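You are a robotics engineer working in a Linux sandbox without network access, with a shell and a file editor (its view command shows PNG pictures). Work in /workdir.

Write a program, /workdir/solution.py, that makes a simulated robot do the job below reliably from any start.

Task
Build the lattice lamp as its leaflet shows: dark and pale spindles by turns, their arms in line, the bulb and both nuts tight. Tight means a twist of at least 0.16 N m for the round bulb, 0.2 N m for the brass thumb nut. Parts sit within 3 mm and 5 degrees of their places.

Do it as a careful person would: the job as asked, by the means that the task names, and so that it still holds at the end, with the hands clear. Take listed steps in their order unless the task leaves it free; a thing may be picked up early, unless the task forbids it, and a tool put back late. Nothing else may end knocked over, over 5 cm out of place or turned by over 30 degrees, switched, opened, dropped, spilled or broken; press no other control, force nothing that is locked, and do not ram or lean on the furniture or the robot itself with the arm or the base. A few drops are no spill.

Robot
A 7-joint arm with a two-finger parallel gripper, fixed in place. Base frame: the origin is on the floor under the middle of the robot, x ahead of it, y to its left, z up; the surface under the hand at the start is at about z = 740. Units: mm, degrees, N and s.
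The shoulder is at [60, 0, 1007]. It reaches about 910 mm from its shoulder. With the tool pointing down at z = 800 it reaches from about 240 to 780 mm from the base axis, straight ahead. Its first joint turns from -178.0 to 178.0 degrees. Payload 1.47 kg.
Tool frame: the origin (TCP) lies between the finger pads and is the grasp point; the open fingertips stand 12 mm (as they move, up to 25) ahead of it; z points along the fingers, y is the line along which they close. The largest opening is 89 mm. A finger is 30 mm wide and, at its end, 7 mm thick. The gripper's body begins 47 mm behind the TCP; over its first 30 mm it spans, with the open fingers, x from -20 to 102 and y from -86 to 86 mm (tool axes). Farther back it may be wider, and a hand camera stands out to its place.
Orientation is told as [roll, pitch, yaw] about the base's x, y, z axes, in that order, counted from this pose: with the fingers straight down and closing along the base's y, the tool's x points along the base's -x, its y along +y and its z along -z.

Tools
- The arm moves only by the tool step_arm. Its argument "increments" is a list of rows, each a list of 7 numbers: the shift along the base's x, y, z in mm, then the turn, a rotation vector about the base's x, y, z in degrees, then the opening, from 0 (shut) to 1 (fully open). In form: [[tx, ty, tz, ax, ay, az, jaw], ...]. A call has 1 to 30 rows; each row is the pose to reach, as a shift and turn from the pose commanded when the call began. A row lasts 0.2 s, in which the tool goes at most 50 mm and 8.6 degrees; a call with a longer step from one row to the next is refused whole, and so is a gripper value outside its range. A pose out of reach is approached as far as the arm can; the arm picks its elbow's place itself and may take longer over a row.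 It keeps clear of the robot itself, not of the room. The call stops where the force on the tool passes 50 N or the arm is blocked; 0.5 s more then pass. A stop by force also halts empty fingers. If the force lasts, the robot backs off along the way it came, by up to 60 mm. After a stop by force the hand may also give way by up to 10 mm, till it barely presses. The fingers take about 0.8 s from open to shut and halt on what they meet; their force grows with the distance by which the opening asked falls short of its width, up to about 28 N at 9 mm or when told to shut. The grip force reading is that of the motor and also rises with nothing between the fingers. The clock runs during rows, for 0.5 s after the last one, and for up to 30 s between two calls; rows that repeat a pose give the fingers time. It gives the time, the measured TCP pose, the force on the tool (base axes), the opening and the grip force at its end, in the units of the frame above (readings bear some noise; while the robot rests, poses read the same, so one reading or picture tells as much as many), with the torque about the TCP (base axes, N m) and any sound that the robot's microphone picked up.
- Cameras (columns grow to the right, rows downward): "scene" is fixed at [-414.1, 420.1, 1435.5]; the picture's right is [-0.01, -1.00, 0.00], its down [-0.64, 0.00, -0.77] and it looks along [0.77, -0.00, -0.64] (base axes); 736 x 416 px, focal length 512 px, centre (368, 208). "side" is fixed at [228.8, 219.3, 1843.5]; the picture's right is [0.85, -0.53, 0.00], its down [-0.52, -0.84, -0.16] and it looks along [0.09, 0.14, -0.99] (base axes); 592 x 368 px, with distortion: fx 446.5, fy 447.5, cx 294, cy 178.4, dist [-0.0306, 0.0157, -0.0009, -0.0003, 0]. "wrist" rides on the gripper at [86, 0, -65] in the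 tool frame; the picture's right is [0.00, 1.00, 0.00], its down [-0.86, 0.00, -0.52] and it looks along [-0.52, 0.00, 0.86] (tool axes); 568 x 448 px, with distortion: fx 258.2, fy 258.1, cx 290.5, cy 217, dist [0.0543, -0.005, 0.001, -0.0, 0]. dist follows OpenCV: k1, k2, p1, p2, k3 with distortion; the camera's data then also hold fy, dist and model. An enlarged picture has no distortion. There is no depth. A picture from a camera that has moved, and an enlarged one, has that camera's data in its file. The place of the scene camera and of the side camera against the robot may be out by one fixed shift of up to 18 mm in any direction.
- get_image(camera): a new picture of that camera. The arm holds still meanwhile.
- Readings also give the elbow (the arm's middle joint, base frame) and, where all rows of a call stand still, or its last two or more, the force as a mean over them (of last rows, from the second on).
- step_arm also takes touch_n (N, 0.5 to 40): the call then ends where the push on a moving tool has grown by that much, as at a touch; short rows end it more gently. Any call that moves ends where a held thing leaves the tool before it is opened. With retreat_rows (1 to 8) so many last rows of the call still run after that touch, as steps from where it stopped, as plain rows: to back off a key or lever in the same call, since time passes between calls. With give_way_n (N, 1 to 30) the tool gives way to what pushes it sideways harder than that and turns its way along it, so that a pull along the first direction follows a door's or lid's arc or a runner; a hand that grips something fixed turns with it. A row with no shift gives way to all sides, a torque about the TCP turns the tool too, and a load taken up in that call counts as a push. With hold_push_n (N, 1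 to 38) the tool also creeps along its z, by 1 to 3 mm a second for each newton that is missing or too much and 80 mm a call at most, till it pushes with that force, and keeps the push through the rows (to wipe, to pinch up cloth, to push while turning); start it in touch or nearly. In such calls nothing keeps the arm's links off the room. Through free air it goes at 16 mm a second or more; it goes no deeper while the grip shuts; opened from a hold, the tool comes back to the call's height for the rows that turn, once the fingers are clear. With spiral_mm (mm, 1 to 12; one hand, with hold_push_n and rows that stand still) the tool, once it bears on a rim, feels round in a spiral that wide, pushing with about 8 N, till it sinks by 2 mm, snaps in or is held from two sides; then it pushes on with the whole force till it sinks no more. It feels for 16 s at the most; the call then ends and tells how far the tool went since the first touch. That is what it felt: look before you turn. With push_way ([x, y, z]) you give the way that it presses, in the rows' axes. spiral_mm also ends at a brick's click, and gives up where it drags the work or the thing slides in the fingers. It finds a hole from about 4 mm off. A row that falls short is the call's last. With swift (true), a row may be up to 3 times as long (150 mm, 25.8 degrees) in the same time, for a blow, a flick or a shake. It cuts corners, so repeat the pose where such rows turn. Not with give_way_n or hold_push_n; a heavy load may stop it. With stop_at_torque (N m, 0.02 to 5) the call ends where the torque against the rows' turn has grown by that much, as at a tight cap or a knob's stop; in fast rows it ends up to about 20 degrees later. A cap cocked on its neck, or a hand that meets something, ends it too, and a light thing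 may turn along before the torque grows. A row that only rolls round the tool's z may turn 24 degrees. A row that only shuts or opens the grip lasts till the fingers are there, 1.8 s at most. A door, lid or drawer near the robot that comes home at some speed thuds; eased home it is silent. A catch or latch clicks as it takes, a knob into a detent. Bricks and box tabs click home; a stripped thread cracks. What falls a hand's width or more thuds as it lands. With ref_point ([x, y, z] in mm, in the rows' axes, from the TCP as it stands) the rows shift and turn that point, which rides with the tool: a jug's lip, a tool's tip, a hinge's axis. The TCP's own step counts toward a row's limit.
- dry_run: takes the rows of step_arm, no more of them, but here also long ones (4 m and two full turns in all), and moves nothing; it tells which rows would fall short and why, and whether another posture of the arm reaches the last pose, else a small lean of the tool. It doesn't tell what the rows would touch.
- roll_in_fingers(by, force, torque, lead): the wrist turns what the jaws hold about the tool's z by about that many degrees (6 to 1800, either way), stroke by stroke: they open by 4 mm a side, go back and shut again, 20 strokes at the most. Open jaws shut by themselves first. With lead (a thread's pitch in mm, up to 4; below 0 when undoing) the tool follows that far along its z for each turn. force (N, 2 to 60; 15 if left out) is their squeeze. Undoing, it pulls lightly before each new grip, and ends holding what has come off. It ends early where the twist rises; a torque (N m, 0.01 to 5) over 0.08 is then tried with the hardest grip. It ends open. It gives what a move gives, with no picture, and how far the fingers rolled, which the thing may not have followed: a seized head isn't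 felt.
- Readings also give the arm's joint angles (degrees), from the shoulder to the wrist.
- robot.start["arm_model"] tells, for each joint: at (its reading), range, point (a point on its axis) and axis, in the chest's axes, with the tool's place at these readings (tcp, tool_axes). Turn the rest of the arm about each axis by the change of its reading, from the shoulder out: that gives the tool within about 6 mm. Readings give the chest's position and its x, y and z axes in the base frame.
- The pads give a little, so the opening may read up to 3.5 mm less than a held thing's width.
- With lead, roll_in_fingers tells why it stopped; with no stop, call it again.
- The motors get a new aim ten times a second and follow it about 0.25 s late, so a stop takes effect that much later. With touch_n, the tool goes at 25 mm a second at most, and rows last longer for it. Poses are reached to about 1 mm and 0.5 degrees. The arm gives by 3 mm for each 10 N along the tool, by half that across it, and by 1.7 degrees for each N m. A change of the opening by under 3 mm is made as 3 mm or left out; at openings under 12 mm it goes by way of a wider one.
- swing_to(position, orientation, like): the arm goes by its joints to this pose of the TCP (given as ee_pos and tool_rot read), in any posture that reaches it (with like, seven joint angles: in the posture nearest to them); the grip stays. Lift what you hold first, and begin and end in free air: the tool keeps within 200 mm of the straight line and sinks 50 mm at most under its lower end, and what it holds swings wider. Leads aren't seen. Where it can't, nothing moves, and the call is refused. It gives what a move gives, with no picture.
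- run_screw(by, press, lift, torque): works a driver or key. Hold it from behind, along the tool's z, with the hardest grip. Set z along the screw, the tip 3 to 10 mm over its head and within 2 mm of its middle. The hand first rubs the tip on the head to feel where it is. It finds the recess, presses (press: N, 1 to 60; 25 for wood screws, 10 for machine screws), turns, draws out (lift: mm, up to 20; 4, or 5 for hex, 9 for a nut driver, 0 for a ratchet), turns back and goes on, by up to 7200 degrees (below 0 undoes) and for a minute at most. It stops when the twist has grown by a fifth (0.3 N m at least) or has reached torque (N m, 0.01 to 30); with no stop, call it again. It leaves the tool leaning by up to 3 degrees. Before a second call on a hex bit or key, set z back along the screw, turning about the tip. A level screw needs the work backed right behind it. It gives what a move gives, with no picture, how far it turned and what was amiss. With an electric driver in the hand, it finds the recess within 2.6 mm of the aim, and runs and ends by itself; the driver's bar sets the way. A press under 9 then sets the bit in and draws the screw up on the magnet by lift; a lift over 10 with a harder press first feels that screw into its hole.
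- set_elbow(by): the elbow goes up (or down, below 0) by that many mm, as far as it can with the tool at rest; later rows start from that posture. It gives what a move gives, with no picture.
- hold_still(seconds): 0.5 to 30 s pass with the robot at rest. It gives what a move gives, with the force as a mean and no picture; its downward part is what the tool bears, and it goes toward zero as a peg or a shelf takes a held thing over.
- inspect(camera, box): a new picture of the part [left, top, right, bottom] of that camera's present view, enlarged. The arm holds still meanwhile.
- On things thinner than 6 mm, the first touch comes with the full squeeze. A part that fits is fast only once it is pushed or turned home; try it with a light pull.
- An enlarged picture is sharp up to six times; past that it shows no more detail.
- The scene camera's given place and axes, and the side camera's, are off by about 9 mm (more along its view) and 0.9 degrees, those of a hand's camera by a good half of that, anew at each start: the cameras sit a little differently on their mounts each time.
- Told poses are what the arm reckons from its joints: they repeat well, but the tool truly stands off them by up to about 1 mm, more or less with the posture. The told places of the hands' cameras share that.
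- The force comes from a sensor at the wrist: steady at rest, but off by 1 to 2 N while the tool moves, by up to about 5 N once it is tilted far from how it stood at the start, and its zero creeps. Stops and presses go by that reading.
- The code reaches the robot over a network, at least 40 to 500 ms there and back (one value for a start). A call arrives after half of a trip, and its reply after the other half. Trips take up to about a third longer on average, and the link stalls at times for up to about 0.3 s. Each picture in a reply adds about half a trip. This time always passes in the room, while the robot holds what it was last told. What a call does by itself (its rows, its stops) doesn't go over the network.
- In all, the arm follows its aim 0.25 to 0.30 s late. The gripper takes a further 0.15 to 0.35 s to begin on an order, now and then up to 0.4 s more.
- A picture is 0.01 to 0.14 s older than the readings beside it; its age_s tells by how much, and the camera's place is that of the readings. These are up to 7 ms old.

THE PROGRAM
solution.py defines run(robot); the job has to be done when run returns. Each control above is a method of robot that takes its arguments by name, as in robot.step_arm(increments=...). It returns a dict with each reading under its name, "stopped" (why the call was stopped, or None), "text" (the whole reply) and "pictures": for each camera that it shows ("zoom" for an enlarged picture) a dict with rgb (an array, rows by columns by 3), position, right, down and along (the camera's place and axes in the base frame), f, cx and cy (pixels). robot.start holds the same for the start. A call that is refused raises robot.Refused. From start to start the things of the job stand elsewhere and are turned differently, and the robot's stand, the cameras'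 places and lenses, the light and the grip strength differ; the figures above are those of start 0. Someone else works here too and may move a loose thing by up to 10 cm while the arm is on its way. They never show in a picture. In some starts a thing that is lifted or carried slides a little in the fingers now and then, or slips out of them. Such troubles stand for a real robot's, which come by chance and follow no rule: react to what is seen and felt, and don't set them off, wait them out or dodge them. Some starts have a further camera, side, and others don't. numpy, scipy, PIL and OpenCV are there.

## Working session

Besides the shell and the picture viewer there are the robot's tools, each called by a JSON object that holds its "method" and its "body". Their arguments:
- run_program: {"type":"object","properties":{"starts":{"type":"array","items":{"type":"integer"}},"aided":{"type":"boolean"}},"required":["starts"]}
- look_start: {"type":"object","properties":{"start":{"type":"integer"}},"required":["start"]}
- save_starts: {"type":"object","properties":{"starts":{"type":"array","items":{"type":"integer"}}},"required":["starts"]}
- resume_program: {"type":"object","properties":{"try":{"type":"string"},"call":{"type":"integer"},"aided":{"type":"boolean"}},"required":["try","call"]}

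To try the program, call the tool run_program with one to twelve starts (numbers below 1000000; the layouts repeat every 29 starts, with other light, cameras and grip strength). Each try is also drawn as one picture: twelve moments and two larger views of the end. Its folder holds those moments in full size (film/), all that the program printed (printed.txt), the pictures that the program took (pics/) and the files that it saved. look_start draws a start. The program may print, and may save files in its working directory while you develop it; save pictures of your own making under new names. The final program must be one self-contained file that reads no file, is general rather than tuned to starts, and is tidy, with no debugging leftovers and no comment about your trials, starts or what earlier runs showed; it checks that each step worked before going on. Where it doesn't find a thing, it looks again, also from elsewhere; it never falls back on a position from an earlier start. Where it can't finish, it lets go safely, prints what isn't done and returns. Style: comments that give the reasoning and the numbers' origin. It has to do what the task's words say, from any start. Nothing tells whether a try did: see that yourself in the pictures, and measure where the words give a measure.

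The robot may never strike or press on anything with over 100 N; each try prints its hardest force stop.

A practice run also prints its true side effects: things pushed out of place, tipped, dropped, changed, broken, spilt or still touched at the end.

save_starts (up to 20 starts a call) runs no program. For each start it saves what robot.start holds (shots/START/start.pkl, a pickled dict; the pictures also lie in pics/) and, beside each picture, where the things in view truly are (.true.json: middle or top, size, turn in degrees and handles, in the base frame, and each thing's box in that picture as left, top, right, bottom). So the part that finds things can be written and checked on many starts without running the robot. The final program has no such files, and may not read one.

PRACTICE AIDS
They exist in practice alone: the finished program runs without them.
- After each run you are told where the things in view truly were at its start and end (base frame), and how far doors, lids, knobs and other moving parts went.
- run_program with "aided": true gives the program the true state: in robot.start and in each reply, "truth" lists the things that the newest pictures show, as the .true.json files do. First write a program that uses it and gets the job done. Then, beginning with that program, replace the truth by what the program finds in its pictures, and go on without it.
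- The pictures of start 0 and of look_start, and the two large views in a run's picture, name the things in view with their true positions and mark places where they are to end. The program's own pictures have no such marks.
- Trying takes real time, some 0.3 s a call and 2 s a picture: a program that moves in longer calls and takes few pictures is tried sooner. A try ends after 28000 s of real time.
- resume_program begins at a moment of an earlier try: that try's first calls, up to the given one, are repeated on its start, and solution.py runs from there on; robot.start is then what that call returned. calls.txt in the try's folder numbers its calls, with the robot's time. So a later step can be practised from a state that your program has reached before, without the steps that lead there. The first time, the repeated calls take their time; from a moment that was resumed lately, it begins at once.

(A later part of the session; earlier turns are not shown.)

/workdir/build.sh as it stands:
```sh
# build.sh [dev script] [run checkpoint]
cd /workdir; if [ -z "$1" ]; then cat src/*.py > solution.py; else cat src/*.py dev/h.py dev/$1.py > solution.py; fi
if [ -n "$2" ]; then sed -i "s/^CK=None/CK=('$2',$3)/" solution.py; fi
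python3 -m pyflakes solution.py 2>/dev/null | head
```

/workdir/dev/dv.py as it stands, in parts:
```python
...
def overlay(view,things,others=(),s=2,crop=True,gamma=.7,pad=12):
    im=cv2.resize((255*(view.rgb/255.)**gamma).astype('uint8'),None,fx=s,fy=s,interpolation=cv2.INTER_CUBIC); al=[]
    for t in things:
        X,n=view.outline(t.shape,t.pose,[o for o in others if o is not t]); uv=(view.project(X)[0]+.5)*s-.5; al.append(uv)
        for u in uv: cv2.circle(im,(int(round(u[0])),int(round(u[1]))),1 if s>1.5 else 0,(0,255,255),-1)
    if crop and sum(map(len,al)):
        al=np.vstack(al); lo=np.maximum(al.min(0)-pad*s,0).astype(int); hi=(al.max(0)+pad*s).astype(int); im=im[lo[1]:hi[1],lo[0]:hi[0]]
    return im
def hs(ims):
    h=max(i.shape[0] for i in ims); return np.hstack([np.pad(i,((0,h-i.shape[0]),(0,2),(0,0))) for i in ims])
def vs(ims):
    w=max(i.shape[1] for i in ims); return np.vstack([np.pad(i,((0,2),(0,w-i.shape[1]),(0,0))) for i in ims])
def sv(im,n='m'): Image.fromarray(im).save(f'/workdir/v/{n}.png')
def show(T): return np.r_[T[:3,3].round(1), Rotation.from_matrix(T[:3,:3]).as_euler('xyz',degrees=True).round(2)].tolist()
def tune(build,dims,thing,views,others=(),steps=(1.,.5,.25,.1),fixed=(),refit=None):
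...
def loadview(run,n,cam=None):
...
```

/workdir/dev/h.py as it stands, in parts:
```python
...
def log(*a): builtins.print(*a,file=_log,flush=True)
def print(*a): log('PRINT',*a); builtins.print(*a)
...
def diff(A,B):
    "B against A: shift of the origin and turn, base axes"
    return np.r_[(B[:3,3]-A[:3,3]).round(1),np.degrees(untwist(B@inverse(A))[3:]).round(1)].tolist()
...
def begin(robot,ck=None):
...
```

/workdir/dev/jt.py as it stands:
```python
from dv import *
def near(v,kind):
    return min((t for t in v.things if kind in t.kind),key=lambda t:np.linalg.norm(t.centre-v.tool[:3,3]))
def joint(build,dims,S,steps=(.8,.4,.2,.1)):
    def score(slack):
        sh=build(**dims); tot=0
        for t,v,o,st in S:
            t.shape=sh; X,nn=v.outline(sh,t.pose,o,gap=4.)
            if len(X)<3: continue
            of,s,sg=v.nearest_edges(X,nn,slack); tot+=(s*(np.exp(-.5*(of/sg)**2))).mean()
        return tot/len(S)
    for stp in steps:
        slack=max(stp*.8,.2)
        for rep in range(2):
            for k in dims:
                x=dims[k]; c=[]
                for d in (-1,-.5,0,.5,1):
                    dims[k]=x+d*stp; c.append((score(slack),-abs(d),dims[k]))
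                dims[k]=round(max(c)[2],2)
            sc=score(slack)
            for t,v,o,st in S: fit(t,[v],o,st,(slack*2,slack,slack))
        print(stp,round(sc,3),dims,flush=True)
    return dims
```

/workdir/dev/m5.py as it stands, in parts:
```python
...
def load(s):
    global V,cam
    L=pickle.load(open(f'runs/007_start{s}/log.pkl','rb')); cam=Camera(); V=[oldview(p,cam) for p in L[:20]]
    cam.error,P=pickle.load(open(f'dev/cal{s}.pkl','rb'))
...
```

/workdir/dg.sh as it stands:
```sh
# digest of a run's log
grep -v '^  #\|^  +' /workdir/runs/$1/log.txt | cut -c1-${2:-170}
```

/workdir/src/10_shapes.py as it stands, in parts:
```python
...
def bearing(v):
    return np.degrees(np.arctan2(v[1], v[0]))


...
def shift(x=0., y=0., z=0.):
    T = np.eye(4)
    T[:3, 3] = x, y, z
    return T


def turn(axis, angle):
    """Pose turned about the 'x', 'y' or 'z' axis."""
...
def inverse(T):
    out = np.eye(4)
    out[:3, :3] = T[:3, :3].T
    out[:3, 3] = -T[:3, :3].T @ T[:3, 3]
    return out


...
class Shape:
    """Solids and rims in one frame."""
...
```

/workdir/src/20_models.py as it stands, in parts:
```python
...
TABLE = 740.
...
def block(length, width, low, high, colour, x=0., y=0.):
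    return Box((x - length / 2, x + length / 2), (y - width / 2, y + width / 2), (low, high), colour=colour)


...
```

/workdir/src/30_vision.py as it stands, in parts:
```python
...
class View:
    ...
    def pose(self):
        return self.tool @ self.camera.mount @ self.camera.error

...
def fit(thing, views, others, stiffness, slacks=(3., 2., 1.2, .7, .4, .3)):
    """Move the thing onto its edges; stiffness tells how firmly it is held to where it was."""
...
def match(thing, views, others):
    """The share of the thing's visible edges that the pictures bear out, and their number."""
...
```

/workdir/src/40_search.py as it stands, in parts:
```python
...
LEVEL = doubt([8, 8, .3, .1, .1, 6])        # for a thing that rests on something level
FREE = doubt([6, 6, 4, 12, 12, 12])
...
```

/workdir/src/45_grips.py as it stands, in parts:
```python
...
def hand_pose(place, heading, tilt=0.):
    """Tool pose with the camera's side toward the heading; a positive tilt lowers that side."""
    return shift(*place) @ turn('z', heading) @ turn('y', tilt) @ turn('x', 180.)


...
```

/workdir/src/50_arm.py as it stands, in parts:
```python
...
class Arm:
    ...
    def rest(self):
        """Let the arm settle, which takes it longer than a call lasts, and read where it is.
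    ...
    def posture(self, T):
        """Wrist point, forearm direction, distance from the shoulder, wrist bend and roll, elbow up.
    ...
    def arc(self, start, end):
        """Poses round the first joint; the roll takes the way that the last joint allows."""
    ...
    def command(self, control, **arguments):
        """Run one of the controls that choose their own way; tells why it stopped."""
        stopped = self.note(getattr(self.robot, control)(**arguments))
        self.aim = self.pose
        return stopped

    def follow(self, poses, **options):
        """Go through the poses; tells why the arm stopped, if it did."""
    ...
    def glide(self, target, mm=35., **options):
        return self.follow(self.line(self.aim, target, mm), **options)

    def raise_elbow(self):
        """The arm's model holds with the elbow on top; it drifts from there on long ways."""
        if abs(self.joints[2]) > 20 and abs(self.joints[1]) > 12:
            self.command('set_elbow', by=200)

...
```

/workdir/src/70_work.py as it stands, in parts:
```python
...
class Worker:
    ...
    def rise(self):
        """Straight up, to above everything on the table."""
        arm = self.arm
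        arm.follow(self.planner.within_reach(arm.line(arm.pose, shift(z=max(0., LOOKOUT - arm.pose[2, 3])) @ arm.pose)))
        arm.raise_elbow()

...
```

View /workdir/v/m.png

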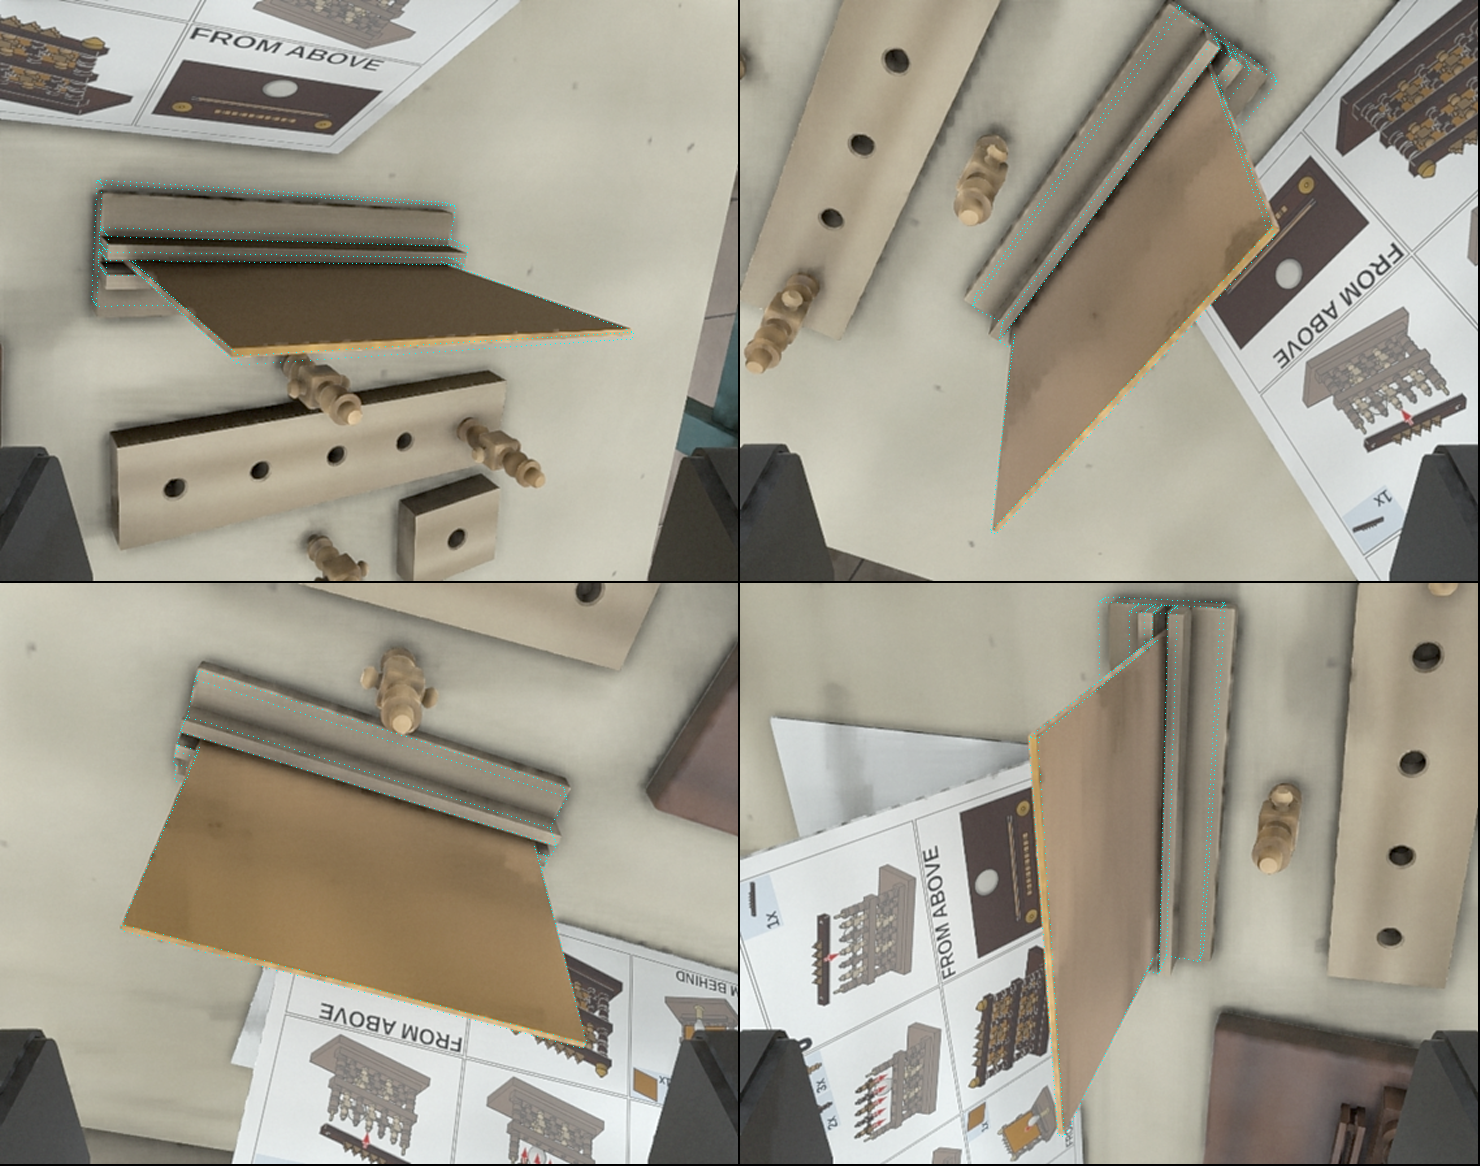

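```bash
cd /workdir && cat > dev/m20.py <<'E'
from jt import *
V=[loadview('017_start0',n) for n in (698,702,708,712)]
th=V[0].things
p=[t for t in th if t.kind=='panel'][0]; s=[t for t in th if t.kind=='stand'][0]
op=[t for t in th if t is not p]; os_=[t for t in th if t is not s]
fit(p,V,op,FREE)
s.pose=shift(*p.pose[:2,3],TABLE)@turn('z',bearing(p.pose[:3,0]))
def bs(L,W,H,w,y,top): return Shape(block(L,W,0,H,'beech'),*[block(L,w,H,top,'beech',y=q) for q in (y,-y)])
def bp(L,H,t): return Shape(block(L,t,150-H,150,'amber'))
ds=dict(L=200,W=50,H=6,w=7,y=6,top=28); dp=dict(L=178,H=150,t=3)
for r in range(2):
    ds=tune(bs,ds,s,V,os_,steps=(2,1,.5,.25),refit=lambda sl:fit(s,V,os_,LEVEL,(sl*2,sl,sl)))
    dp=tune(bp,dp,p,V,op,steps=(1,.5,.25,.1),fixed=('H',),refit=lambda sl:fit(p,V,op,FREE,(sl*2,sl,sl)))
    print(ds,dp,show(p.pose),show(s.pose),match(p,V,op),match(s,V,os_), show(inverse(s.pose)@p.pose))
ims=[overlay(v,[p,s],th,s=1.3,crop=False) for v in V]
sv(vs([hs(ims[:2]),hs(ims[2:])]))
E
cd dev && time python3 m20.py
```

```text
{'L': 199.625, 'W': 56.25, 'H': -0.875, 'w': 7.0, 'y': 7.0, 'top': 29.75} {'L': 179.325, 'H': 150, 't': 2.8} [706.3, 253.3, 751.0, 3.22, -0.04, 130.81] [706.6, 253.1, 740.1, 0.22, 0.06, 130.9] (np.float64(0.810555770626173), 1183) (np.float64(0.6640471528028573), 2017) [0.3, 0.1, 10.9, 3.0, -0.1, -0.1]
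{'L': 199.0, 'W': 56.25, 'H': -0.875, 'w': 7.0, 'y': 7.0, 'top': 29.75} {'L': 179.4, 'H': 150, 't': 2.8} [706.3, 253.3, 751.0, 3.22, -0.05, 130.8] [706.4, 253.2, 740.0, 0.28, 0.08, 130.9] (np.float64(0.81062618890544), 1184) (np.float64(0.6630933805673176), 2008) [0.1, 0.1, 10.9, 2.95, -0.13, -0.1]
real	0m22.445s
user	0m22.513s
sys	0m0.091s
```

View /workdir/v/m.png

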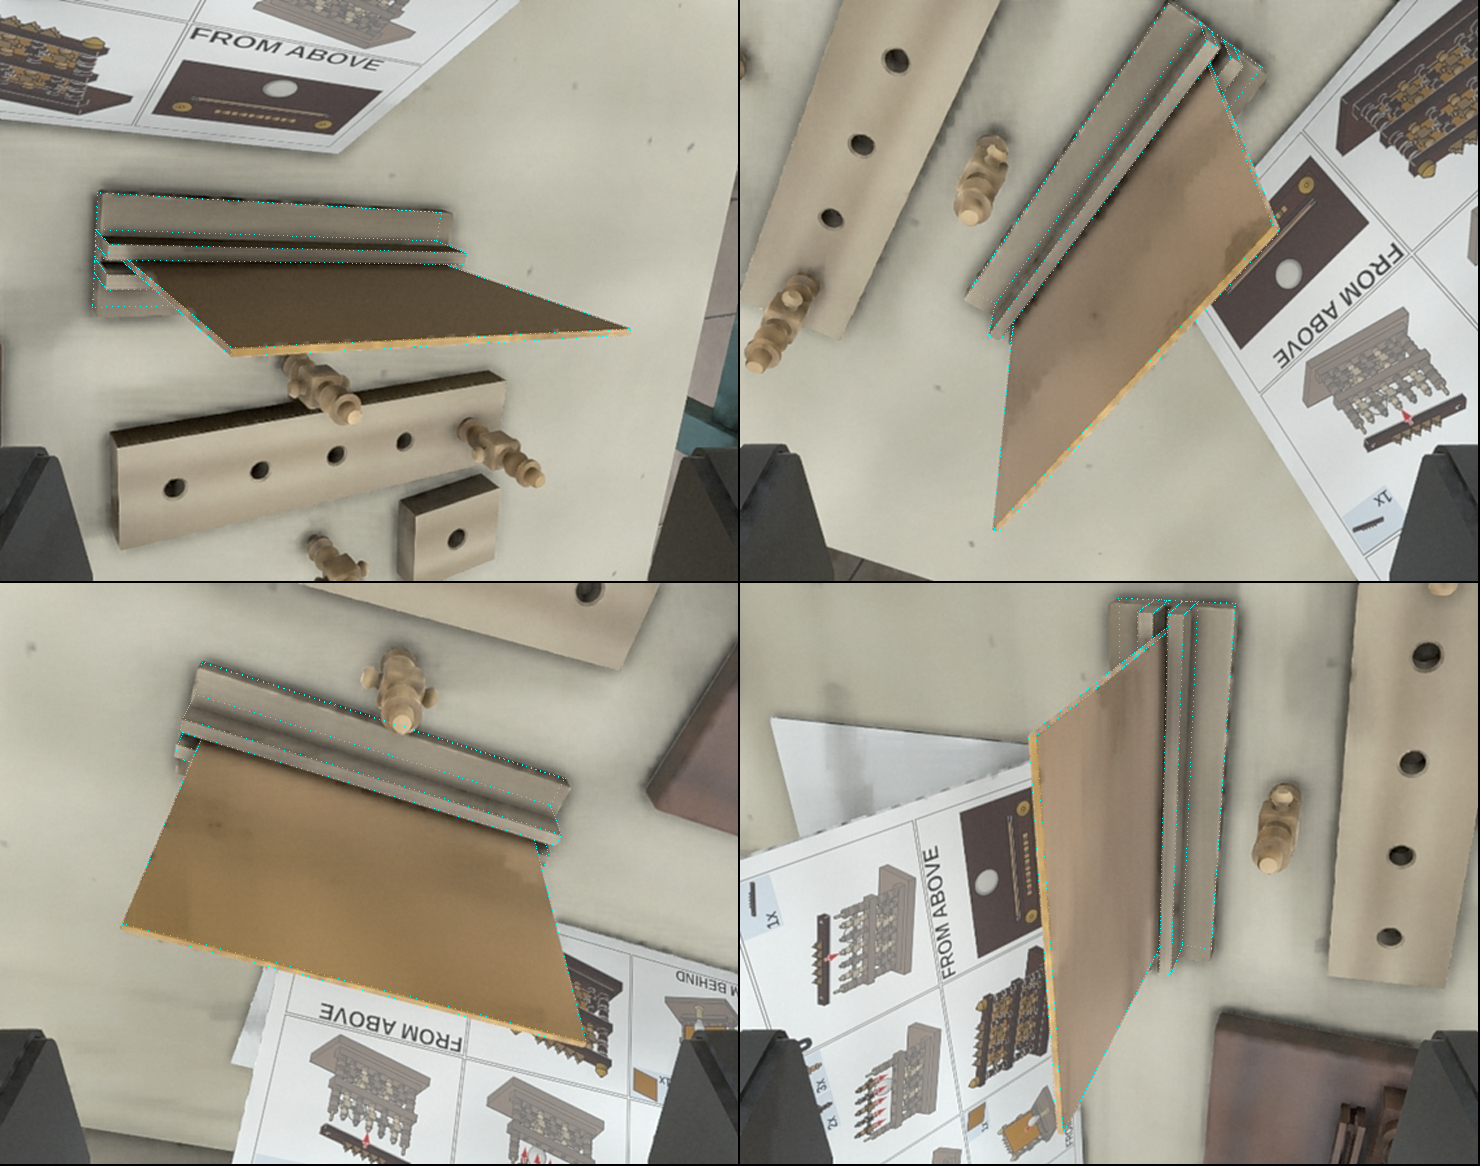

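```bash
cd /workdir && cat > dev/m20.py <<'E'
from jt import *
V=[loadview('017_start0',n) for n in (698,702,708,712)]
th=V[0].things
p=[t for t in th if t.kind=='panel'][0]; s=[t for t in th if t.kind=='stand'][0]
op=[t for t in th if t is not p]; os_=[t for t in th if t is not s]
p.shape=Shape(block(179.6,2.9,0,150,'amber')); p.pose=shift(706.3,253.3,751)@turn('z',130.8)@turn('x',3.2)
def bs(L,W,H,w,y,top): return Shape(block(L,W,0,H,'beech'),*[block(L,w,H,top,'beech',y=q) for q in (y,-y)])
for H in (4,6,8,10,12):
  for W in (56,60):
    s.pose=shift(706.4,253.2,TABLE)@turn('z',130.9)
    s.shape=bs(199.6,W,H,7.6,7,30); fit(s,V,os_,LEVEL,(1,.7,.5,.3)); print(H,W,match(s,V,os_),show(s.pose))
v=V[3]; im=overlay(v,[],s=4,crop=False)[40*1:4*90,4*270:4*400]
v=V[1]; im2=overlay(v,[],s=4,crop=False)[0:4*90,4*320:4*430]
v=V[0]; im3=overlay(v,[],s=4,crop=False)[4*135:4*255,4*55:4*150]
sv(hs([im,im2,im3]))
E
cd dev && time python3 m20.py
```

```text
4 56 (np.float64(0.5718737132956712), 2003) [706.4, 253.3, 739.8, 0.05, 0.0, 130.87]
4 60 (np.float64(0.5450819670733418), 2013) [706.4, 253.4, 739.8, 0.02, -0.01, 130.88]
6 56 (np.float64(0.5519449319275811), 1998) [706.5, 253.2, 740.0, 0.04, 0.01, 130.9]
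6 60 (np.float64(0.5361632304990769), 2009) [706.6, 253.2, 740.1, 0.01, -0.01, 130.92]
8 56 (np.float64(0.5557869273488151), 1998) [706.5, 253.2, 739.9, 0.04, 0.01, 130.91]
8 60 (np.float64(0.5896199976340926), 2008) [706.5, 253.3, 740.2, 0.01, -0.02, 130.92]
10 56 (np.float64(0.5447648042170533), 1996) [706.4, 253.2, 739.9, 0.04, 0.01, 130.9]
10 60 (np.float64(0.6344812466375985), 2007) [706.4, 253.3, 740.2, 0.02, 0.0, 130.9]
12 56 (np.float64(0.5435475930398509), 1989) [706.4, 253.3, 740.0, 0.04, 0.0, 130.92]
12 60 (np.float64(0.6530302105378817), 2001) [706.4, 253.3, 740.0, 0.03, -0.0, 130.89]
real	0m2.189s
user	0m2.312s
sys	0m0.088s
```

View /workdir/v/m.png

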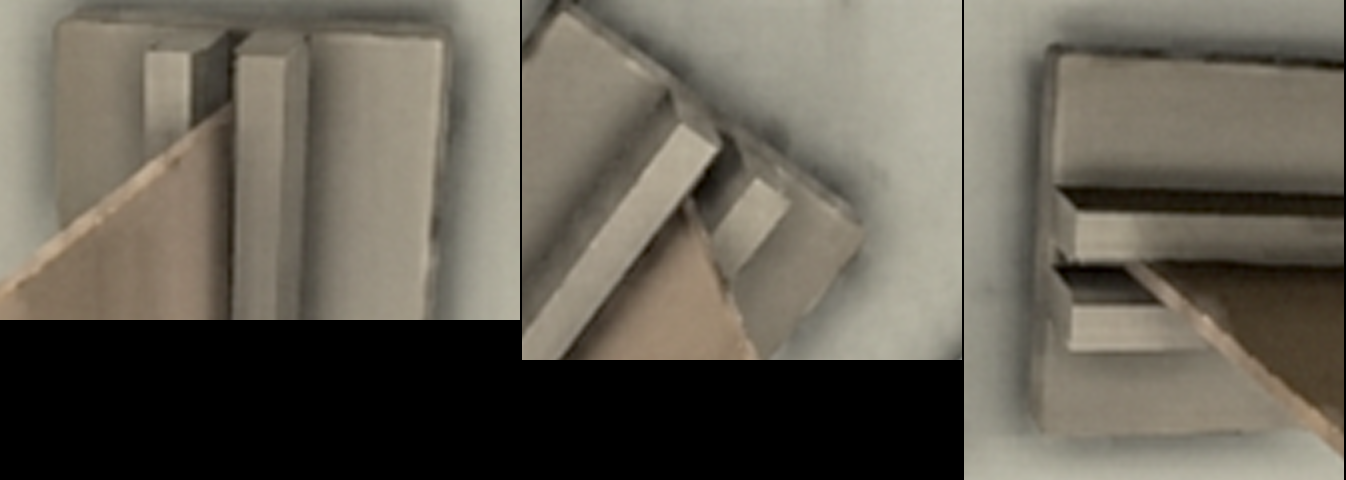

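```bash
cd /workdir && (bash dg.sh 015_start0 150; bash dg.sh 016_start0 150) | grep -E '^(verify|in hand|look|refit|lowered)' | head -120; grep -n "roll_in" -B6 -A3 runs/015_start0/log.txt | cut -c1-200 | head -40
```

```text
look 74 bulb 0.76/224 [0.8, -2.3, 0.5, -0.0, -0.0, 0.0] 
in hand 87 0.67/318 0.69/319 [-1.1, 2.2, -0.6, 1.9, 1.0, -0.0]  
refit plinth 0.77/317 [0.2, -0.6, -0.4, -0.0, -0.0, -0.2]
lowered [0.5, -0.7, 1.2] calls 4
verify 99 bulb 0.81/228 [3.4, 0.8, 1.4, -0.1, -1.4, 0.0] 
look 105 post 0.94/659 [-0.3, -0.2, -0.3, 0.0, 0.1, 0.0] TRUE [-0.1, 0.3, 0.4] tilt 0 vs 0.1
in hand 117 0.81/402 0.81/402 [-0.0, 0.0, -0.1, -0.1, -0.2, 0.0]  TRUE [-0.2, 0.5, 0.7] tilt 0 vs 0.2
refit plinth 0.91/27 [-0.4, 0.6, 0.1, 0.0, 0.0, -0.0]
lowered [0.3, -0.3, -0.0] calls 6
verify 128 post 0.92/670 [0.5, -0.3, 0.1, 0.1, 0.2, -0.0] TRUE [-0.1, 0.1, 0.4] tilt 0 vs 0.2
look 134 post 0.94/663 [0.5, -0.3, -0.6, 0.1, 0.0, -0.0] TRUE [0.3, 0.3, 0.6] tilt 0 vs 0.1
in hand 146 0.68/372 0.82/363 [-0.6, 1.3, -0.1, -0.5, -0.3, 0.0] ACCEPTED TRUE [-0.6, 1.2, 0.3] tilt 0 vs 0.2
refit plinth 0.77/119 [0.4, 0.8, 0.1, -0.0, 0.0, 0.2]
lowered [0.6, 0.4, -0.2] calls 6
verify 157 post 0.89/672 [0.7, -0.1, -0.2, 0.2, -0.1, 0.0] TRUE [0.6, -0.0, 0.6] tilt 0 vs 0.2
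look 163 dark spindle 0.91/534 [-0.2, 0.8, -0.7, 0.1, 0.0, 0.4] TRUE [0.5, 0.2, 0.9] tilt 0 vs 0.1 yaw 0.1
in hand 176 0.73/119 0.75/120 [-0.6, 0.8, -0.2, 0.9, 0.7, 0.0]  TRUE [0.1, 0.2, 0.2] tilt 0 vs 0.3 yaw -0.6
refit plinth 0.69/165 [-0.2, -0.1, -0.3, -0.0, -0.0, 0.0]
lowered [0.4, -0.1, -0.0] calls 4
verify 185 dark spindle 0.86/207 [0.6, -0.3, -0.5, -0.1, -0.1, -0.4] TRUE [-0.2, 0.2, 1.2] tilt 0 vs 0.2 yaw -0.3
look 191 dark spindle 0.93/521 [0.0, 0.5, -0.8, 0.0, 0.1, 0.2] TRUE [-0.4, 0.2, 1.0] tilt 0 vs 0.1 yaw 0.1
in hand 206 0.77/188 0.77/188 [0.1, -0.2, -0.1, 0.1, 0.1, 0.0]  TRUE [0.1, 0.5, 0.8] tilt 0 vs 0.3 yaw -0.3
refit plinth 0.74/180 [0.2, -0.4, -0.2, 0.0, 0.0, 0.0]
lowered [0.3, -0.3, 0.0] calls 14
verify 225 dark spindle 0.90/465 [0.1, -0.1, -0.3, -0.1, -0.1, -0.4] TRUE [0.4, -0.2, 1.1] tilt 0 vs 0.2 yaw -0.3
look 232 pale spindle 0.89/471 [0.2, -0.0, -0.5, -0.1, -0.1, -0.3] TRUE [1.1, -0.5, 0.6] tilt 0 vs 0.1 yaw -0.3
in hand 246 0.79/466 0.80/466 [0.1, -0.2, 0.1, -0.1, -0.0, -0.0]  TRUE [0.6, 0.2, 0.7] tilt 0 vs 0.3 yaw 0.1
refit plinth 0.76/193 [0.0, 0.2, -0.2, -0.0, 0.0, 0.1]
lowered [0.3, -0.1, 0.1] calls 4
verify 255 pale spindle 0.85/508 [0.1, -0.5, 0.9, 0.3, 0.3, -0.1] TRUE [-0.6, 1.4, 0.1] tilt 0 vs 0.4 yaw 0.3
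look 261 dark spindle 0.91/456 [0.8, 0.5, -0.1, -0.1, 0.1, -3.4] TRUE [-0.8, 0.5, 0.2] tilt 0 vs 0.2 yaw 0.1
in hand 274 0.81/443 0.83/475 [-0.1, 0.1, -0.1, -0.1, 0.1, 0.0]  TRUE [-0.5, 0.5, 0.2] tilt 0 vs 0.0 yaw 0.3
refit plinth 0.79/194 [0.1, 0.2, -0.1, 0.0, -0.0, 0.0]
lowered [0.4, 0.1, 0.6] calls 4
verify 283 dark spindle 0.86/463 [0.0, -0.2, 0.6, 0.2, 0.1, -0.6] TRUE [0.0, 1.1, 0.5] tilt 0 vs 0.2 yaw 0.8
look 289 pale spindle 0.87/486 [0.3, -0.4, -0.3, 0.1, 0.2, 0.9] TRUE [0.6, 0.3, 0.4] tilt 0 vs 0.2 yaw 0.0
in hand 304 0.81/456 0.82/453 [-0.1, 0.0, 0.1, -0.1, -0.0, 0.0]  TRUE [0.1, -0.0, 1.4] tilt 0 vs 0.4 yaw -0.4
refit plinth 0.82/175 [0.2, -0.4, -0.2, -0.0, 0.0, -0.1]
lowered [-0.5, 0.4, 0.1] calls 4
verify 313 pale spindle 0.89/339 [-0.5, 0.2, 1.4, -0.7, -0.6, 0.2] TRUE [0.5, -0.2, -0.2] tilt 0 vs 1.0 yaw 0.1
look 322 middle rail 0.77/394 [0.1, 0.4, 0.1, -0.0, -0.0, -0.1] TRUE [-0.5, 0.5, 0.1] tilt 0 vs 0.0 yaw 0.5
in hand 334 0.82/258 0.83/258 [0.2, -0.2, -0.0, 0.1, 0.1, 0.0]  TRUE [-0.2, 0.1, 0.7] tilt 0 vs 0.1 yaw 0.0
refit plinth 0.84/146 [-0.4, 0.3, 0.0, -0.0, 0.0, 0.0]
lowered [0.4, -0.0, 1.2] calls 6
verify 345 middle rail 0.63/373 [0.8, -0.0, 0.7, 0.1, -0.0, 0.1] TRUE [-0.4, 0.9, 0.6] tilt 0 vs 0.0 yaw 0.2
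look 351 post 0.95/666 [0.2, 0.7, -0.3, 0.1, 0.0, -0.0] TRUE [-0.2, 0.6, 0.4] tilt 0 vs 0.1
in hand 363 0.86/422 0.85/419 [0.1, 0.1, -0.5, -1.7, -0.9, 0.0]  TRUE [-0.0, -0.4, 1.1] tilt 1 vs 0.1
refit plinth 0.89/29 [-0.2, 0.9, 0.1, -0.0, 0.0, -0.1]
lowered [0.6, -0.4, 0.2] calls 5
verify 373 post 0.91/677 [0.9, -0.7, 0.7, 0.1, 0.1, 0.0] TRUE [-0.3, 0.4, 0.4] tilt 0 vs 0.2
look 380 post 0.90/590 [-0.0, 0.4, 0.9, -0.5, 0.3, -0.0] TRUE [-0.6, -0.1, 0.2] tilt 90 vs 89.6
look 385 post 0.86/520 [0.0, 0.1, 0.1, -0.2, 0.1, 0.0] TRUE [-0.6, -0.2, 0.3] tilt 90 vs 89.4
in hand 397 0.82/390 0.87/392 [-0.3, 0.1, -0.1, -0.1, 0.0, -0.0]  TRUE [0.7, 0.2, -0.1] tilt 1 vs 0.4
refit plinth 0.69/29 [-0.3, -0.4, -0.1, 0.0, -0.0, 0.0]
lowered [0.9, -0.3, 0.8] calls 5
verify 407 post 0.90/534 [0.6, -0.5, 0.6, -0.2, -0.0, 0.0] TRUE [0.2, -0.3, 0.6] tilt 0 vs 0.2
look 414 pale spindle 0.88/466 [0.7, -0.6, -0.3, 0.1, 0.1, -1.5] TRUE [-0.3, 0.9, 0.5] tilt 0 vs 0.2 yaw 0.3
in hand 427 0.84/463 0.85/494 [0.1, -0.1, 0.1, -0.0, 0.1, -0.0]  TRUE [-0.3, 0.1, 1.2] tilt 0 vs 0.2 yaw 0.4
refit middle rail 0.81/76 [0.3, -0.2, -0.0, -0.0, -0.0, -0.0]
lowered [0.3, 0.1, 0.0] calls 4
verify 436 pale spindle 0.88/501 [0.5, -0.3, 1.3, 0.4, 0.3, -0.4] TRUE [-0.3, 1.5, -0.1] tilt 0 vs 0.5 yaw 0.7
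look 443 pale spindle 0.91/497 [0.4, -0.4, -0.4, 0.1, 0.2, 0.5] TRUE [-0.4, 0.1, 0.5] tilt 0 vs 0.2 yaw -0.4
in hand 457 0.73/359 0.77/393 [-0.2, 0.3, 0.2, 0.3, 0.4, -0.0]  TRUE [0.4, 0.3, 1.0] tilt 0 vs 0.3 yaw -0.3
refit middle rail 0.51/26 [0.2, 0.2, 0.0, 0.0, 0.0, -0.0]
lowered [0.4, 0.1, 0.0] calls 4
verify 466 pale spindle 0.86/228 [0.4, -0.6, 1.2, 0.3, 0.4, -0.1] TRUE [-0.3, 0.8, 0.0] tilt 0 vs 0.5 yaw -0.5
look 472 dark spindle 0.90/417 [0.3, 1.1, -0.3, -0.1, 0.0, 0.9] TRUE [0.1, -0.6, 0.4] tilt 0 vs 0.1 yaw 0.4
in hand 485 0.79/385 0.80/385 [0.1, -0.1, 0.0, -0.1, -0.1, -0.0]  TRUE [0.2, 0.2, 0.3] tilt 0 vs 0.1 yaw 0.2
refit middle rail 0.77/79 [0.4, -0.4, -0.0, 0.0, 0.0, 0.1]
lowered [-0.2, 0.4, 0.5] calls 4
verify 494 dark spindle 0.89/420 [-0.0, 0.4, 0.7, -0.1, 0.0, 0.1] TRUE [0.4, -0.1, 0.5] tilt 0 vs 0.1 yaw 0.2
look 501 pale spindle 0.85/630 [0.8, -0.5, -0.4, 0.2, -0.1, 0.8] TRUE [0.1, 0.2, 0.5] tilt 0 vs 0.2 yaw -0.5
look 505 pale spindle 0.84/606 [-0.2, 0.0, -0.1, -0.0, 0.1, -0.5] TRUE [0.2, 0.2, 0.6] tilt 0 vs 0.2 yaw 0.0
in hand 516 0.80/505 0.80/503 [0.2, 0.3, -0.3, -0.2, -0.0, 0.0]  TRUE [0.2, 0.1, 1.0] tilt 0 vs 0.2 yaw 0.0
refit rack 0.72/158 [0.7, -1.2, -0.3, -0.0, -0.0, -0.1]
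lowered [0.4, -0.1, -0.5] calls 4
look 527 pale spindle 0.90/498 [0.6, -0.1, -0.0, 0.2, 0.1, -0.2] TRUE [-0.1, 0.9, 0.5] tilt 0 vs 0.2 yaw 0.3
in hand 540 0.82/466 0.83/468 [0.1, -0.1, -0.1, -0.0, -0.1, 0.0]  TRUE [0.1, 0.4, 1.2] tilt 0 vs 0.1 yaw 0.4
refit middle rail 0.58/65 [0.0, 0.7, 0.0, -0.0, 0.0, -0.0]
lowered [0.4, -0.1, 0.4] calls 4
verify 549 pale spindle 0.86/507 [0.5, -0.5, 1.2, 0.3, 0.2, -0.0] TRUE [-0.8, 0.7, -0.0] tilt 0 vs 0.3 yaw 0.3
look 555 dark spindle 0.90/402 [0.2, 1.1, -0.1, -0.1, 0.1, -1.9] TRUE [0.1, 0.1, 0.2] tilt 0 vs 0.1 yaw -0.1
in hand 568 0.81/344 0.81/345 [0.1, -0.1, 0.8, 0.1, 0.1, -0.0]  TRUE [-0.4, 0.4, 0.3] tilt 0 vs 0.0 yaw 0.2
refit middle rail 0.80/41 [-0.2, -0.2, -0.0, -0.0, -0.0, 0.1]
lowered [0.2, -0.1, 0.4] calls 4
verify 577 dark spindle 0.85/403 [0.5, -0.0, 0.7, 0.2, 0.0, -0.2] TRUE [-0.9, 0.7, 0.5] tilt 0 vs 0.2 yaw 0.4
look 583 top rail 0.72/654 [0.1, -0.3, -0.1, -0.0, -0.0, -0.0] 
in hand 595 0.78/459 0.80/458 [-0.1, 0.1, -0.5, 0.1, 0.1, -0.0]  
refit plinth 0.86/139 [0.2, -0.8, 0.0, -0.0, -0.0, -0.0]
lowered [0.1, 0.2, 0.4] calls 6
verify 606 top rail 0.82/619 [0.2, -0.1, 0.3, -0.1, 0.2, -0.1] 
look 611 nut 0.89/247 [0.0, -0.3, -0.6, 0.0, 0.0, -0.0] 
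in hand 624 0.73/175 0.86/178 [-2.7, 3.2, -3.7, -0.7, -0.6, 0.0] ACCEPTED 
refit plinth 0.90/7 [0.3, 0.1, 0.0, -0.0, 0.0, -0.0]
lowered [0.1, 0.3, -1.7] calls 3
verify 633 nut 0.22/198 [0.7, 1.3, -0.5, -0.1, 0.6, -0.0] 
look 638 nut 0.90/246 [-0.1, -0.2, -0.5, -0.0, 0.0, 0.0] 
in hand 650 0.73/162 0.86/163 [-1.3, -3.7, -3.4, 0.6, -0.2, 0.0] ACCEPTED 
refit plinth 0.77/6 [0.1, -0.0, 0.0, -0.0, 0.0, 0.0]
lowered [0.3, -0.2, -1.5] calls 3
verify 659 nut 0.28/252 [0.5, 1.0, -0.0, 0.4, -0.7, -0.0] 
look 663 panel 0.71/249 [8.3, -6.2, -4.2, -1.2, -0.9, 0.1] 
in hand 677 0.69/161 0.85/183 [-8.9, 10.5, 1.6, 2.0, 1.7, -0.1] ACCEPTED 
refit plinth 0.71/340 [0.6, -0.9, 0.0, -0.0, -0.0, 0.0]
lowered [-0.2, 1.5, 5.0] calls 3
70-refit plinth 0.77/317 [0.2, -0.6, -0.4, -0.0, -0.0, -0.2]
71-  #88 1x[0.4,-0.8,0.3,0.1,-0,-0.2,0] -> [474.8,415.1,893.4] F[0.3,-0.1,-0.1] T[0.01,0.04,0] w44.9  
72-  #89 3x[0,0,-10.8,0,0,0,0]{'touch_n': 6.0} -> [474.8,415.1,882.6] F[0.1,-0.2,-0.1] T[0.04,0.02,0] w44.9  
73-  #90 9x[0,0,-9,0,0,0,0]{'touch_n': 6.0} -> [474.3,415.9,873] F[0.8,-0.9,-0.3] T[0,-0.01,0.01] w44.9 j[42,28,3,96,-2,57,111] 
74-  #91 6x[0,0,-5.8,0,0,0,0]{'touch_n': 6.0} -> [475,414.9,871.1] F[0.4,-0.7,0.6] T[0.01,0.04,-0.03] w44.9  stopped in row 6: TOUCH; the commanded pose now lies on the row's line,as far along as the 
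75-lowered [0.5, -0.7, 1.2] calls 4
76:  #92 roll_in_fingers{'by': 360,'force': 15,'torque': 0.22,'lead': 2.8} -> [474.1,416.9,869.5] F[0,-0.2,0.3] T[0.04,0,0] w64.8  
77-    TEXT fingers rolled: 360.0 | strokes: 3
78:  #93 roll_in_fingers{'by': 360,'force': 15,'torque': 0.22,'lead': 2.8} -> [474.3,417.1,867.2] F[0,-0.2,0.3] T[0.04,-0.02,0] w64.8  
79-    TEXT fingers rolled: 360.0 | strokes: 3
80:  #94 roll_in_fingers{'by': 360,'force': 15,'torque': 0.22,'lead': 2.8} -> [475.3,416.4,864.9] F[0,0,0.4] T[-0.01,-0.02,0] w64.8  the twist at the wrist rose to the torque asked for
81-    TEXT fingers rolled: 308.0 | strokes: 4 | stopped: the twist at the wrist rose to the torque asked for
82-  #95 1x[0,0,0,0,0,0,0.6] -> [475.3,416.4,864.9] F[0,-0.2,0.3] T[0.03,-0.03,0] w54.8  
83-  #96 3x[0,0,15,0,0,0,0.6] -> [475.2,416.2,880.2] F[0.1,0,0.1] T[-0.01,-0.01,0] w54.8  
```

```bash
cd /workdir && cat dev/t7.py dev/run7.sh dev/t11.py; python3 - <<'E'
import json,pickle,numpy as np
tr=json.load(open('/workdir/shots/2/pics/000_scene.true.json')); print(json.dumps(tr)[:900])
d=pickle.load(open('/workdir/shots/2/start.pkl','rb')); print(d.keys()); print(d['arm_model'])
E
```

```text
exec(open('/workdir/dev/dv.py').read())
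def check(tb,s):
    out=[]
    for q in truth(s)[1:]:
        k=q['name'].replace('bored ',''); c=[t for t in tb.all(k)]
        if not c: out.append(f'MISSING {k}'); continue
        t=min(c,key=lambda t:np.linalg.norm(t.centre-q['centre'])); e=np.linalg.norm(t.centre-q['centre'])
        dy=abs((bearing(t.pose[:3,0])-q['yaw']+90)%180-90) if k!='post' else 0
        lean=min(t.lean,180-t.lean); ql=min(q['tilt'],180-q['tilt'])
        out.append(f"{e:.1f}"+(f"/y{dy:.0f}" if dy>4 else '')+(f"/l{lean:.0f}v{ql}" if abs(lean-ql)>3 else '')+(f" {k} {q['centre']}" if e>5 else ''))
    return ' '.join(out)
if __name__=='__main__':
  for s in eval(sys.argv[1]):
    L=pickle.load(open(f'runs/007_start{s}/log.pkl','rb')); cam=Camera(); V=[oldview(p,cam) for p in L[:20]]
    t0=time.time(); tb=Table(cam); sc=tb.find_plinth(V,np.array([400,200])); tb.things=[tb.plinth]; tb.calibrate(V,[oldview(p,cam) for p in L[22:24]]); t1=time.time()
    w=dict(KIT); tb.recognise(V,w)
    print(s,'plinth %.2f'%sc,'t %.0f %.0f'%(t1-t0,time.time()-t1),{k:v for k,v in w.items() if v},check(tb,s))
    print('    acc',' '.join(f"{t.kind[:3]}{t.dbg}".replace(' ','').replace('0.','.').replace("'",'') for t in tb.things[1:] if t.dbg[0]<.5 and t.kind!='stand' or t.kind in ('panel','bulb','holder','top rail')))
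    print('    rej',' '.join(f"{t.kind[:3]}{t.dbg}".replace(' ','').replace('0.','.').replace("'",'') for t in sorted(tb.rejected,key=lambda t:-t.dbg[0]**2*t.dbg[1])[:5]))
    pickle.dump(([(t.kind,t.pose) for t in tb.things],tb.outline,cam.error,cam.table_tone),open(f'dev/world{s}.pkl','wb'))
(OMP_NUM_THREADS=1 python3 dev/t7.py "$1" > /tmp/a.txt 2>&1 & OMP_NUM_THREADS=1 python3 dev/t7.py "$2" > /tmp/b.txt 2>&1; wait); cat /tmp/a.txt /tmp/b.txt
exec(open('/workdir/dev/dv.py').read())
def steps():
    yield 'bulb', shift(0,SOCKET_Y,SOCKET_TOP-20), 35
    for level,names in ((BAR_TOP,'dpdpd'),(124,'pdpdp')):
        for x in (-ROD_X,ROD_X): yield 'post', shift(x,ROW,level), ROD_TOP-level+12
        for k in (-2,2,-1,1,0): yield {'d':'dark','p':'pale'}[names[k+2]]+' spindle', shift(k*PITCH,ROW,level-TENON), 30
        yield 'middle rail' if level<50 else 'top rail', shift(0,ROW,level+62), ROD_TOP-level-62+12
    for x in (-ROD_X,ROD_X): yield 'nut', shift(x,ROW,202), 20
    yield 'panel', shift(0,SLOT_Y,SLOT_FLOOR)@turn('x',-4), 35
class FA(Arm):
    def __init__(s): s.shoulder=np.array([60,0,1007.]); s.joints=np.zeros(7)
for s in eval(sys.argv[1]):
    tb,V=loadworld(s); pl=Planner(FA(),tb); t0=time.time(); out=[]
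    for kind,g,rise in steps():
        goal=tb.plinth.pose@g
        for rep in range(3):
            c=[pl.plan(t,goal,rise) for t in tb.all(kind) if not t.built]
            if not c: out.append(kind[:2]+':none'); break
            p=min(c,key=lambda p:p.cost)
            out.append(f"{kind[:2]}{'' if p.final else '*'}:{p.cost:.0f}/{p.grip.tilt}")
            if not np.isfinite(p.cost): p.thing.pose=goal; p.thing.built=True; break
            p.thing.pose=p.goal; p.thing.built=p.final
            if p.final: break
    print(s,round(time.time()-t0),' '.join(out),flush=True)
{"time_s": 0.0, "things": [{"name": "weighted lamp plinth", "centre": [496.0, -54.0, 845.0], "size": [270.0, 145.0, 210.0], "yaw": 0.0, "tilt": 0, "foot_top_z": [740.0, 950.0], "box": [301, 94, 454, 231]}, {"name": "dark spindle", "centre": [438.0, 397.0, 780.0], "size": [35.0, 18.0, 80.0], "yaw": -164.0, "tilt": 0, "foot_top_z": [740.0, 820.0], "box": [204, 313, 228, 355]}, {"name": "dark spindle", "centre": [549.0, 336.0, 791.0], "size": [35.0, 18.0, 80.0], "yaw": -79.0, "tilt": 0, "foot_top_z": [751.0, 831.0], "box": [187, 249, 206, 288]}, {"name": "dark spindle", "centre": [558.0, 289.0, 791.0], "size": [35.0, 18.0, 80.0], "yaw": -79.0, "tilt": 0, "foot_top_z": [751.0, 831.0], "box": [208, 230, 225, 268]}, {"name": "dark spindle", "centre": [567.0, 242.0, 791.0], "size": [35.0, 18.0, 80.0], "yaw": -79.0, "tilt": 0, "foot_top_z": [751.0, 831.0], "box": [227, 212, 243, 250]}, {"name": 
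dict_keys(['stopped', 'text', 'time', 'ee_pos', 'tool_rot', 'wrist_force', 'ft_torque', 'gripper_width', 'grip_force', 'joint angles', 'elbow', 'chest position', 'chest axes', 'pictures', 'arm_model'])
{'at': [67.45, -35.86, -33.88, 124.72, -19.09, 86.52, -139.95], 'range': [[-175.0, 175.0], [-116.0, 118.0], [-175.0, 175.0], [-3.0, 181.0], [-175.0, 175.0], [-95.0, 178.0], [-175.0, 175.0]], 'point': [[60.0, 0.0, 0.0], [60.0, 0.0, 0.0], [-5.8, -158.5, 237.5], [34.8, -137.1, 263.0], [316.0, 66.7, 314.9], [316.0, 66.7, 314.9], [374.0, 115.6, 217.8]], 'axis': [[0.0, 0.0, 1.0], [-0.9235, 0.3835, 0.0], [-0.2247, -0.5409, 0.8105], [-0.5934, 0.7357, 0.3266], [0.7633, 0.6431, -0.0619], [-0.6443, 0.7648, 0.0002], [-0.0011, -0.0007, -1.0]], 'slides': [False, False, False, False, False, False, False], 'tcp': [373.8, 115.5, 68.0], 'tool_axes': [[-1.0, -0.0011, 0.0011], [-0.0011, 1.0, -0.0007], [-0.0011, -0.0007, -1.0]]}
```

```bash
cd /workdir && cat > dev/x8.py <<'E'
def run(robot):
    w=begin(robot); a=w.arm; w.rise()
    def at(r,z,head,tilt=0,az=0): return shift(*a.shoulder[:2])@turn('z',az)@hand_pose((r,0,z),head,tilt)
    def rep(T): log('   want',np.round(a.posture(T)[2:],1).tolist(),'err',diff(T,a.pose),'j',a.joints.round(1).tolist(),a.reply['elbow'])
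    az=bearing(a.pose[:3,3]-a.shoulder)
    for r,z,tilt in ((560,1000,20),(450,1000,0)):
        a.follow(a.arc(a.pose,at(r,1060,160,tilt,az))); a.glide(at(r,z,160,tilt,az)); a.command('set_elbow',by=200); rep(at(r,z,160,tilt,az))
        for h in (168,174,180,186,192):
            T=at(r,z,h,tilt,az); a.glide(T,10.); a.rest(); rep(T)
        a.glide(at(r,z,150,tilt,az)); a.command('set_elbow',by=200); rep(at(r,z,150,tilt,az))
    a.follow(a.arc(a.pose,at(620,1060,0,0,az))); a.glide(at(620,990,0,0,az)); a.command('set_elbow',by=200)
    for r in (640,650,655,660,665,670,675,680,690):
        T=at(r,990,0,0,az); a.glide(T,10.); a.rest(); rep(T)
E
bash build.sh x8
```

```text
(no output)
```

{"method": "run_program", "body": {"starts": [2]}}

```text
start 2: the program ran to its end; ended at 73 s after 54 calls; force stops 0; side effects: none; picture: runs/018_start2/film.png
truly, at the start (base frame, mm): weighted lamp plinth middle [496.0, -54.0, 845.0], turned 0.0 degrees; dark spindle middle [438.0, 397.0, 780.0], turned -164.0 degrees; dark spindle middle [549.0, 336.0, 791.0], turned -79.0 degrees; dark spindle middle [558.0, 289.0, 791.0], turned -79.0 degrees; dark spindle middle [567.0, 242.0, 791.0], turned -79.0 degrees; dark spindle middle [576.0, 195.0, 791.0], turned -79.0 degrees; pale spindle middle [415.0, -189.0, 780.0], turned -147.0 degrees; pale spindle middle [477.0, -301.0, 791.0], turned -98.0 degrees; pale spindle middle [471.0, -349.0, 791.0], turned -98.0 degrees; pale spindle middle [464.0, -396.0, 791.0], turned -98.0 degrees; pale spindle middle [370.0, -495.0, 780.0], turned 82.0 degrees; bored post middle [275.0, 147.0, 771.0], turned -111.0 degrees; bored post middle [643.0, 97.0, 771.0], turned 136.0 degrees; bored post middle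 [406.0, 269.0, 771.0], turned 18.0 degrees; bored post middle [670.0, 332.0, 771.0], turned 90.0 degrees; middle rail middle [321.0, 244.0, 750.0], turned -90.0 degrees
truly, at the end (base frame, mm): weighted lamp plinth middle [496.0, -54.0, 845.0], turned 0.0 degrees; dark spindle middle [438.0, 397.0, 780.0], turned -164.0 degrees; dark spindle middle [549.0, 336.0, 791.0], turned -79.0 degrees; dark spindle middle [558.0, 289.0, 791.0], turned -79.0 degrees; dark spindle middle [567.0, 242.0, 791.0], turned -79.0 degrees; dark spindle middle [576.0, 195.0, 791.0], turned -79.0 degrees; pale spindle middle [415.0, -189.0, 780.0], turned -147.0 degrees; pale spindle middle [477.0, -301.0, 791.0], turned -98.0 degrees; pale spindle middle [471.0, -349.0, 791.0], turned -98.0 degrees; pale spindle middle [464.0, -396.0, 791.0], turned -98.0 degrees; pale spindle middle [370.0, -495.0, 780.0], turned 82.0 degrees; bored post middle [275.0, 147.0, 771.0], turned -111.0 degrees; bored post middle [643.0, 97.0, 771.0], turned 136.0 degrees; bored post middle [406.0, 269.0, 771.0], turned 18.0 degrees; bored post middle [670.0, 332.0, 771.0], turned 90.0 degrees; middle rail middle [321.0, 244.0, 750.0], turned -90.0 degrees
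```

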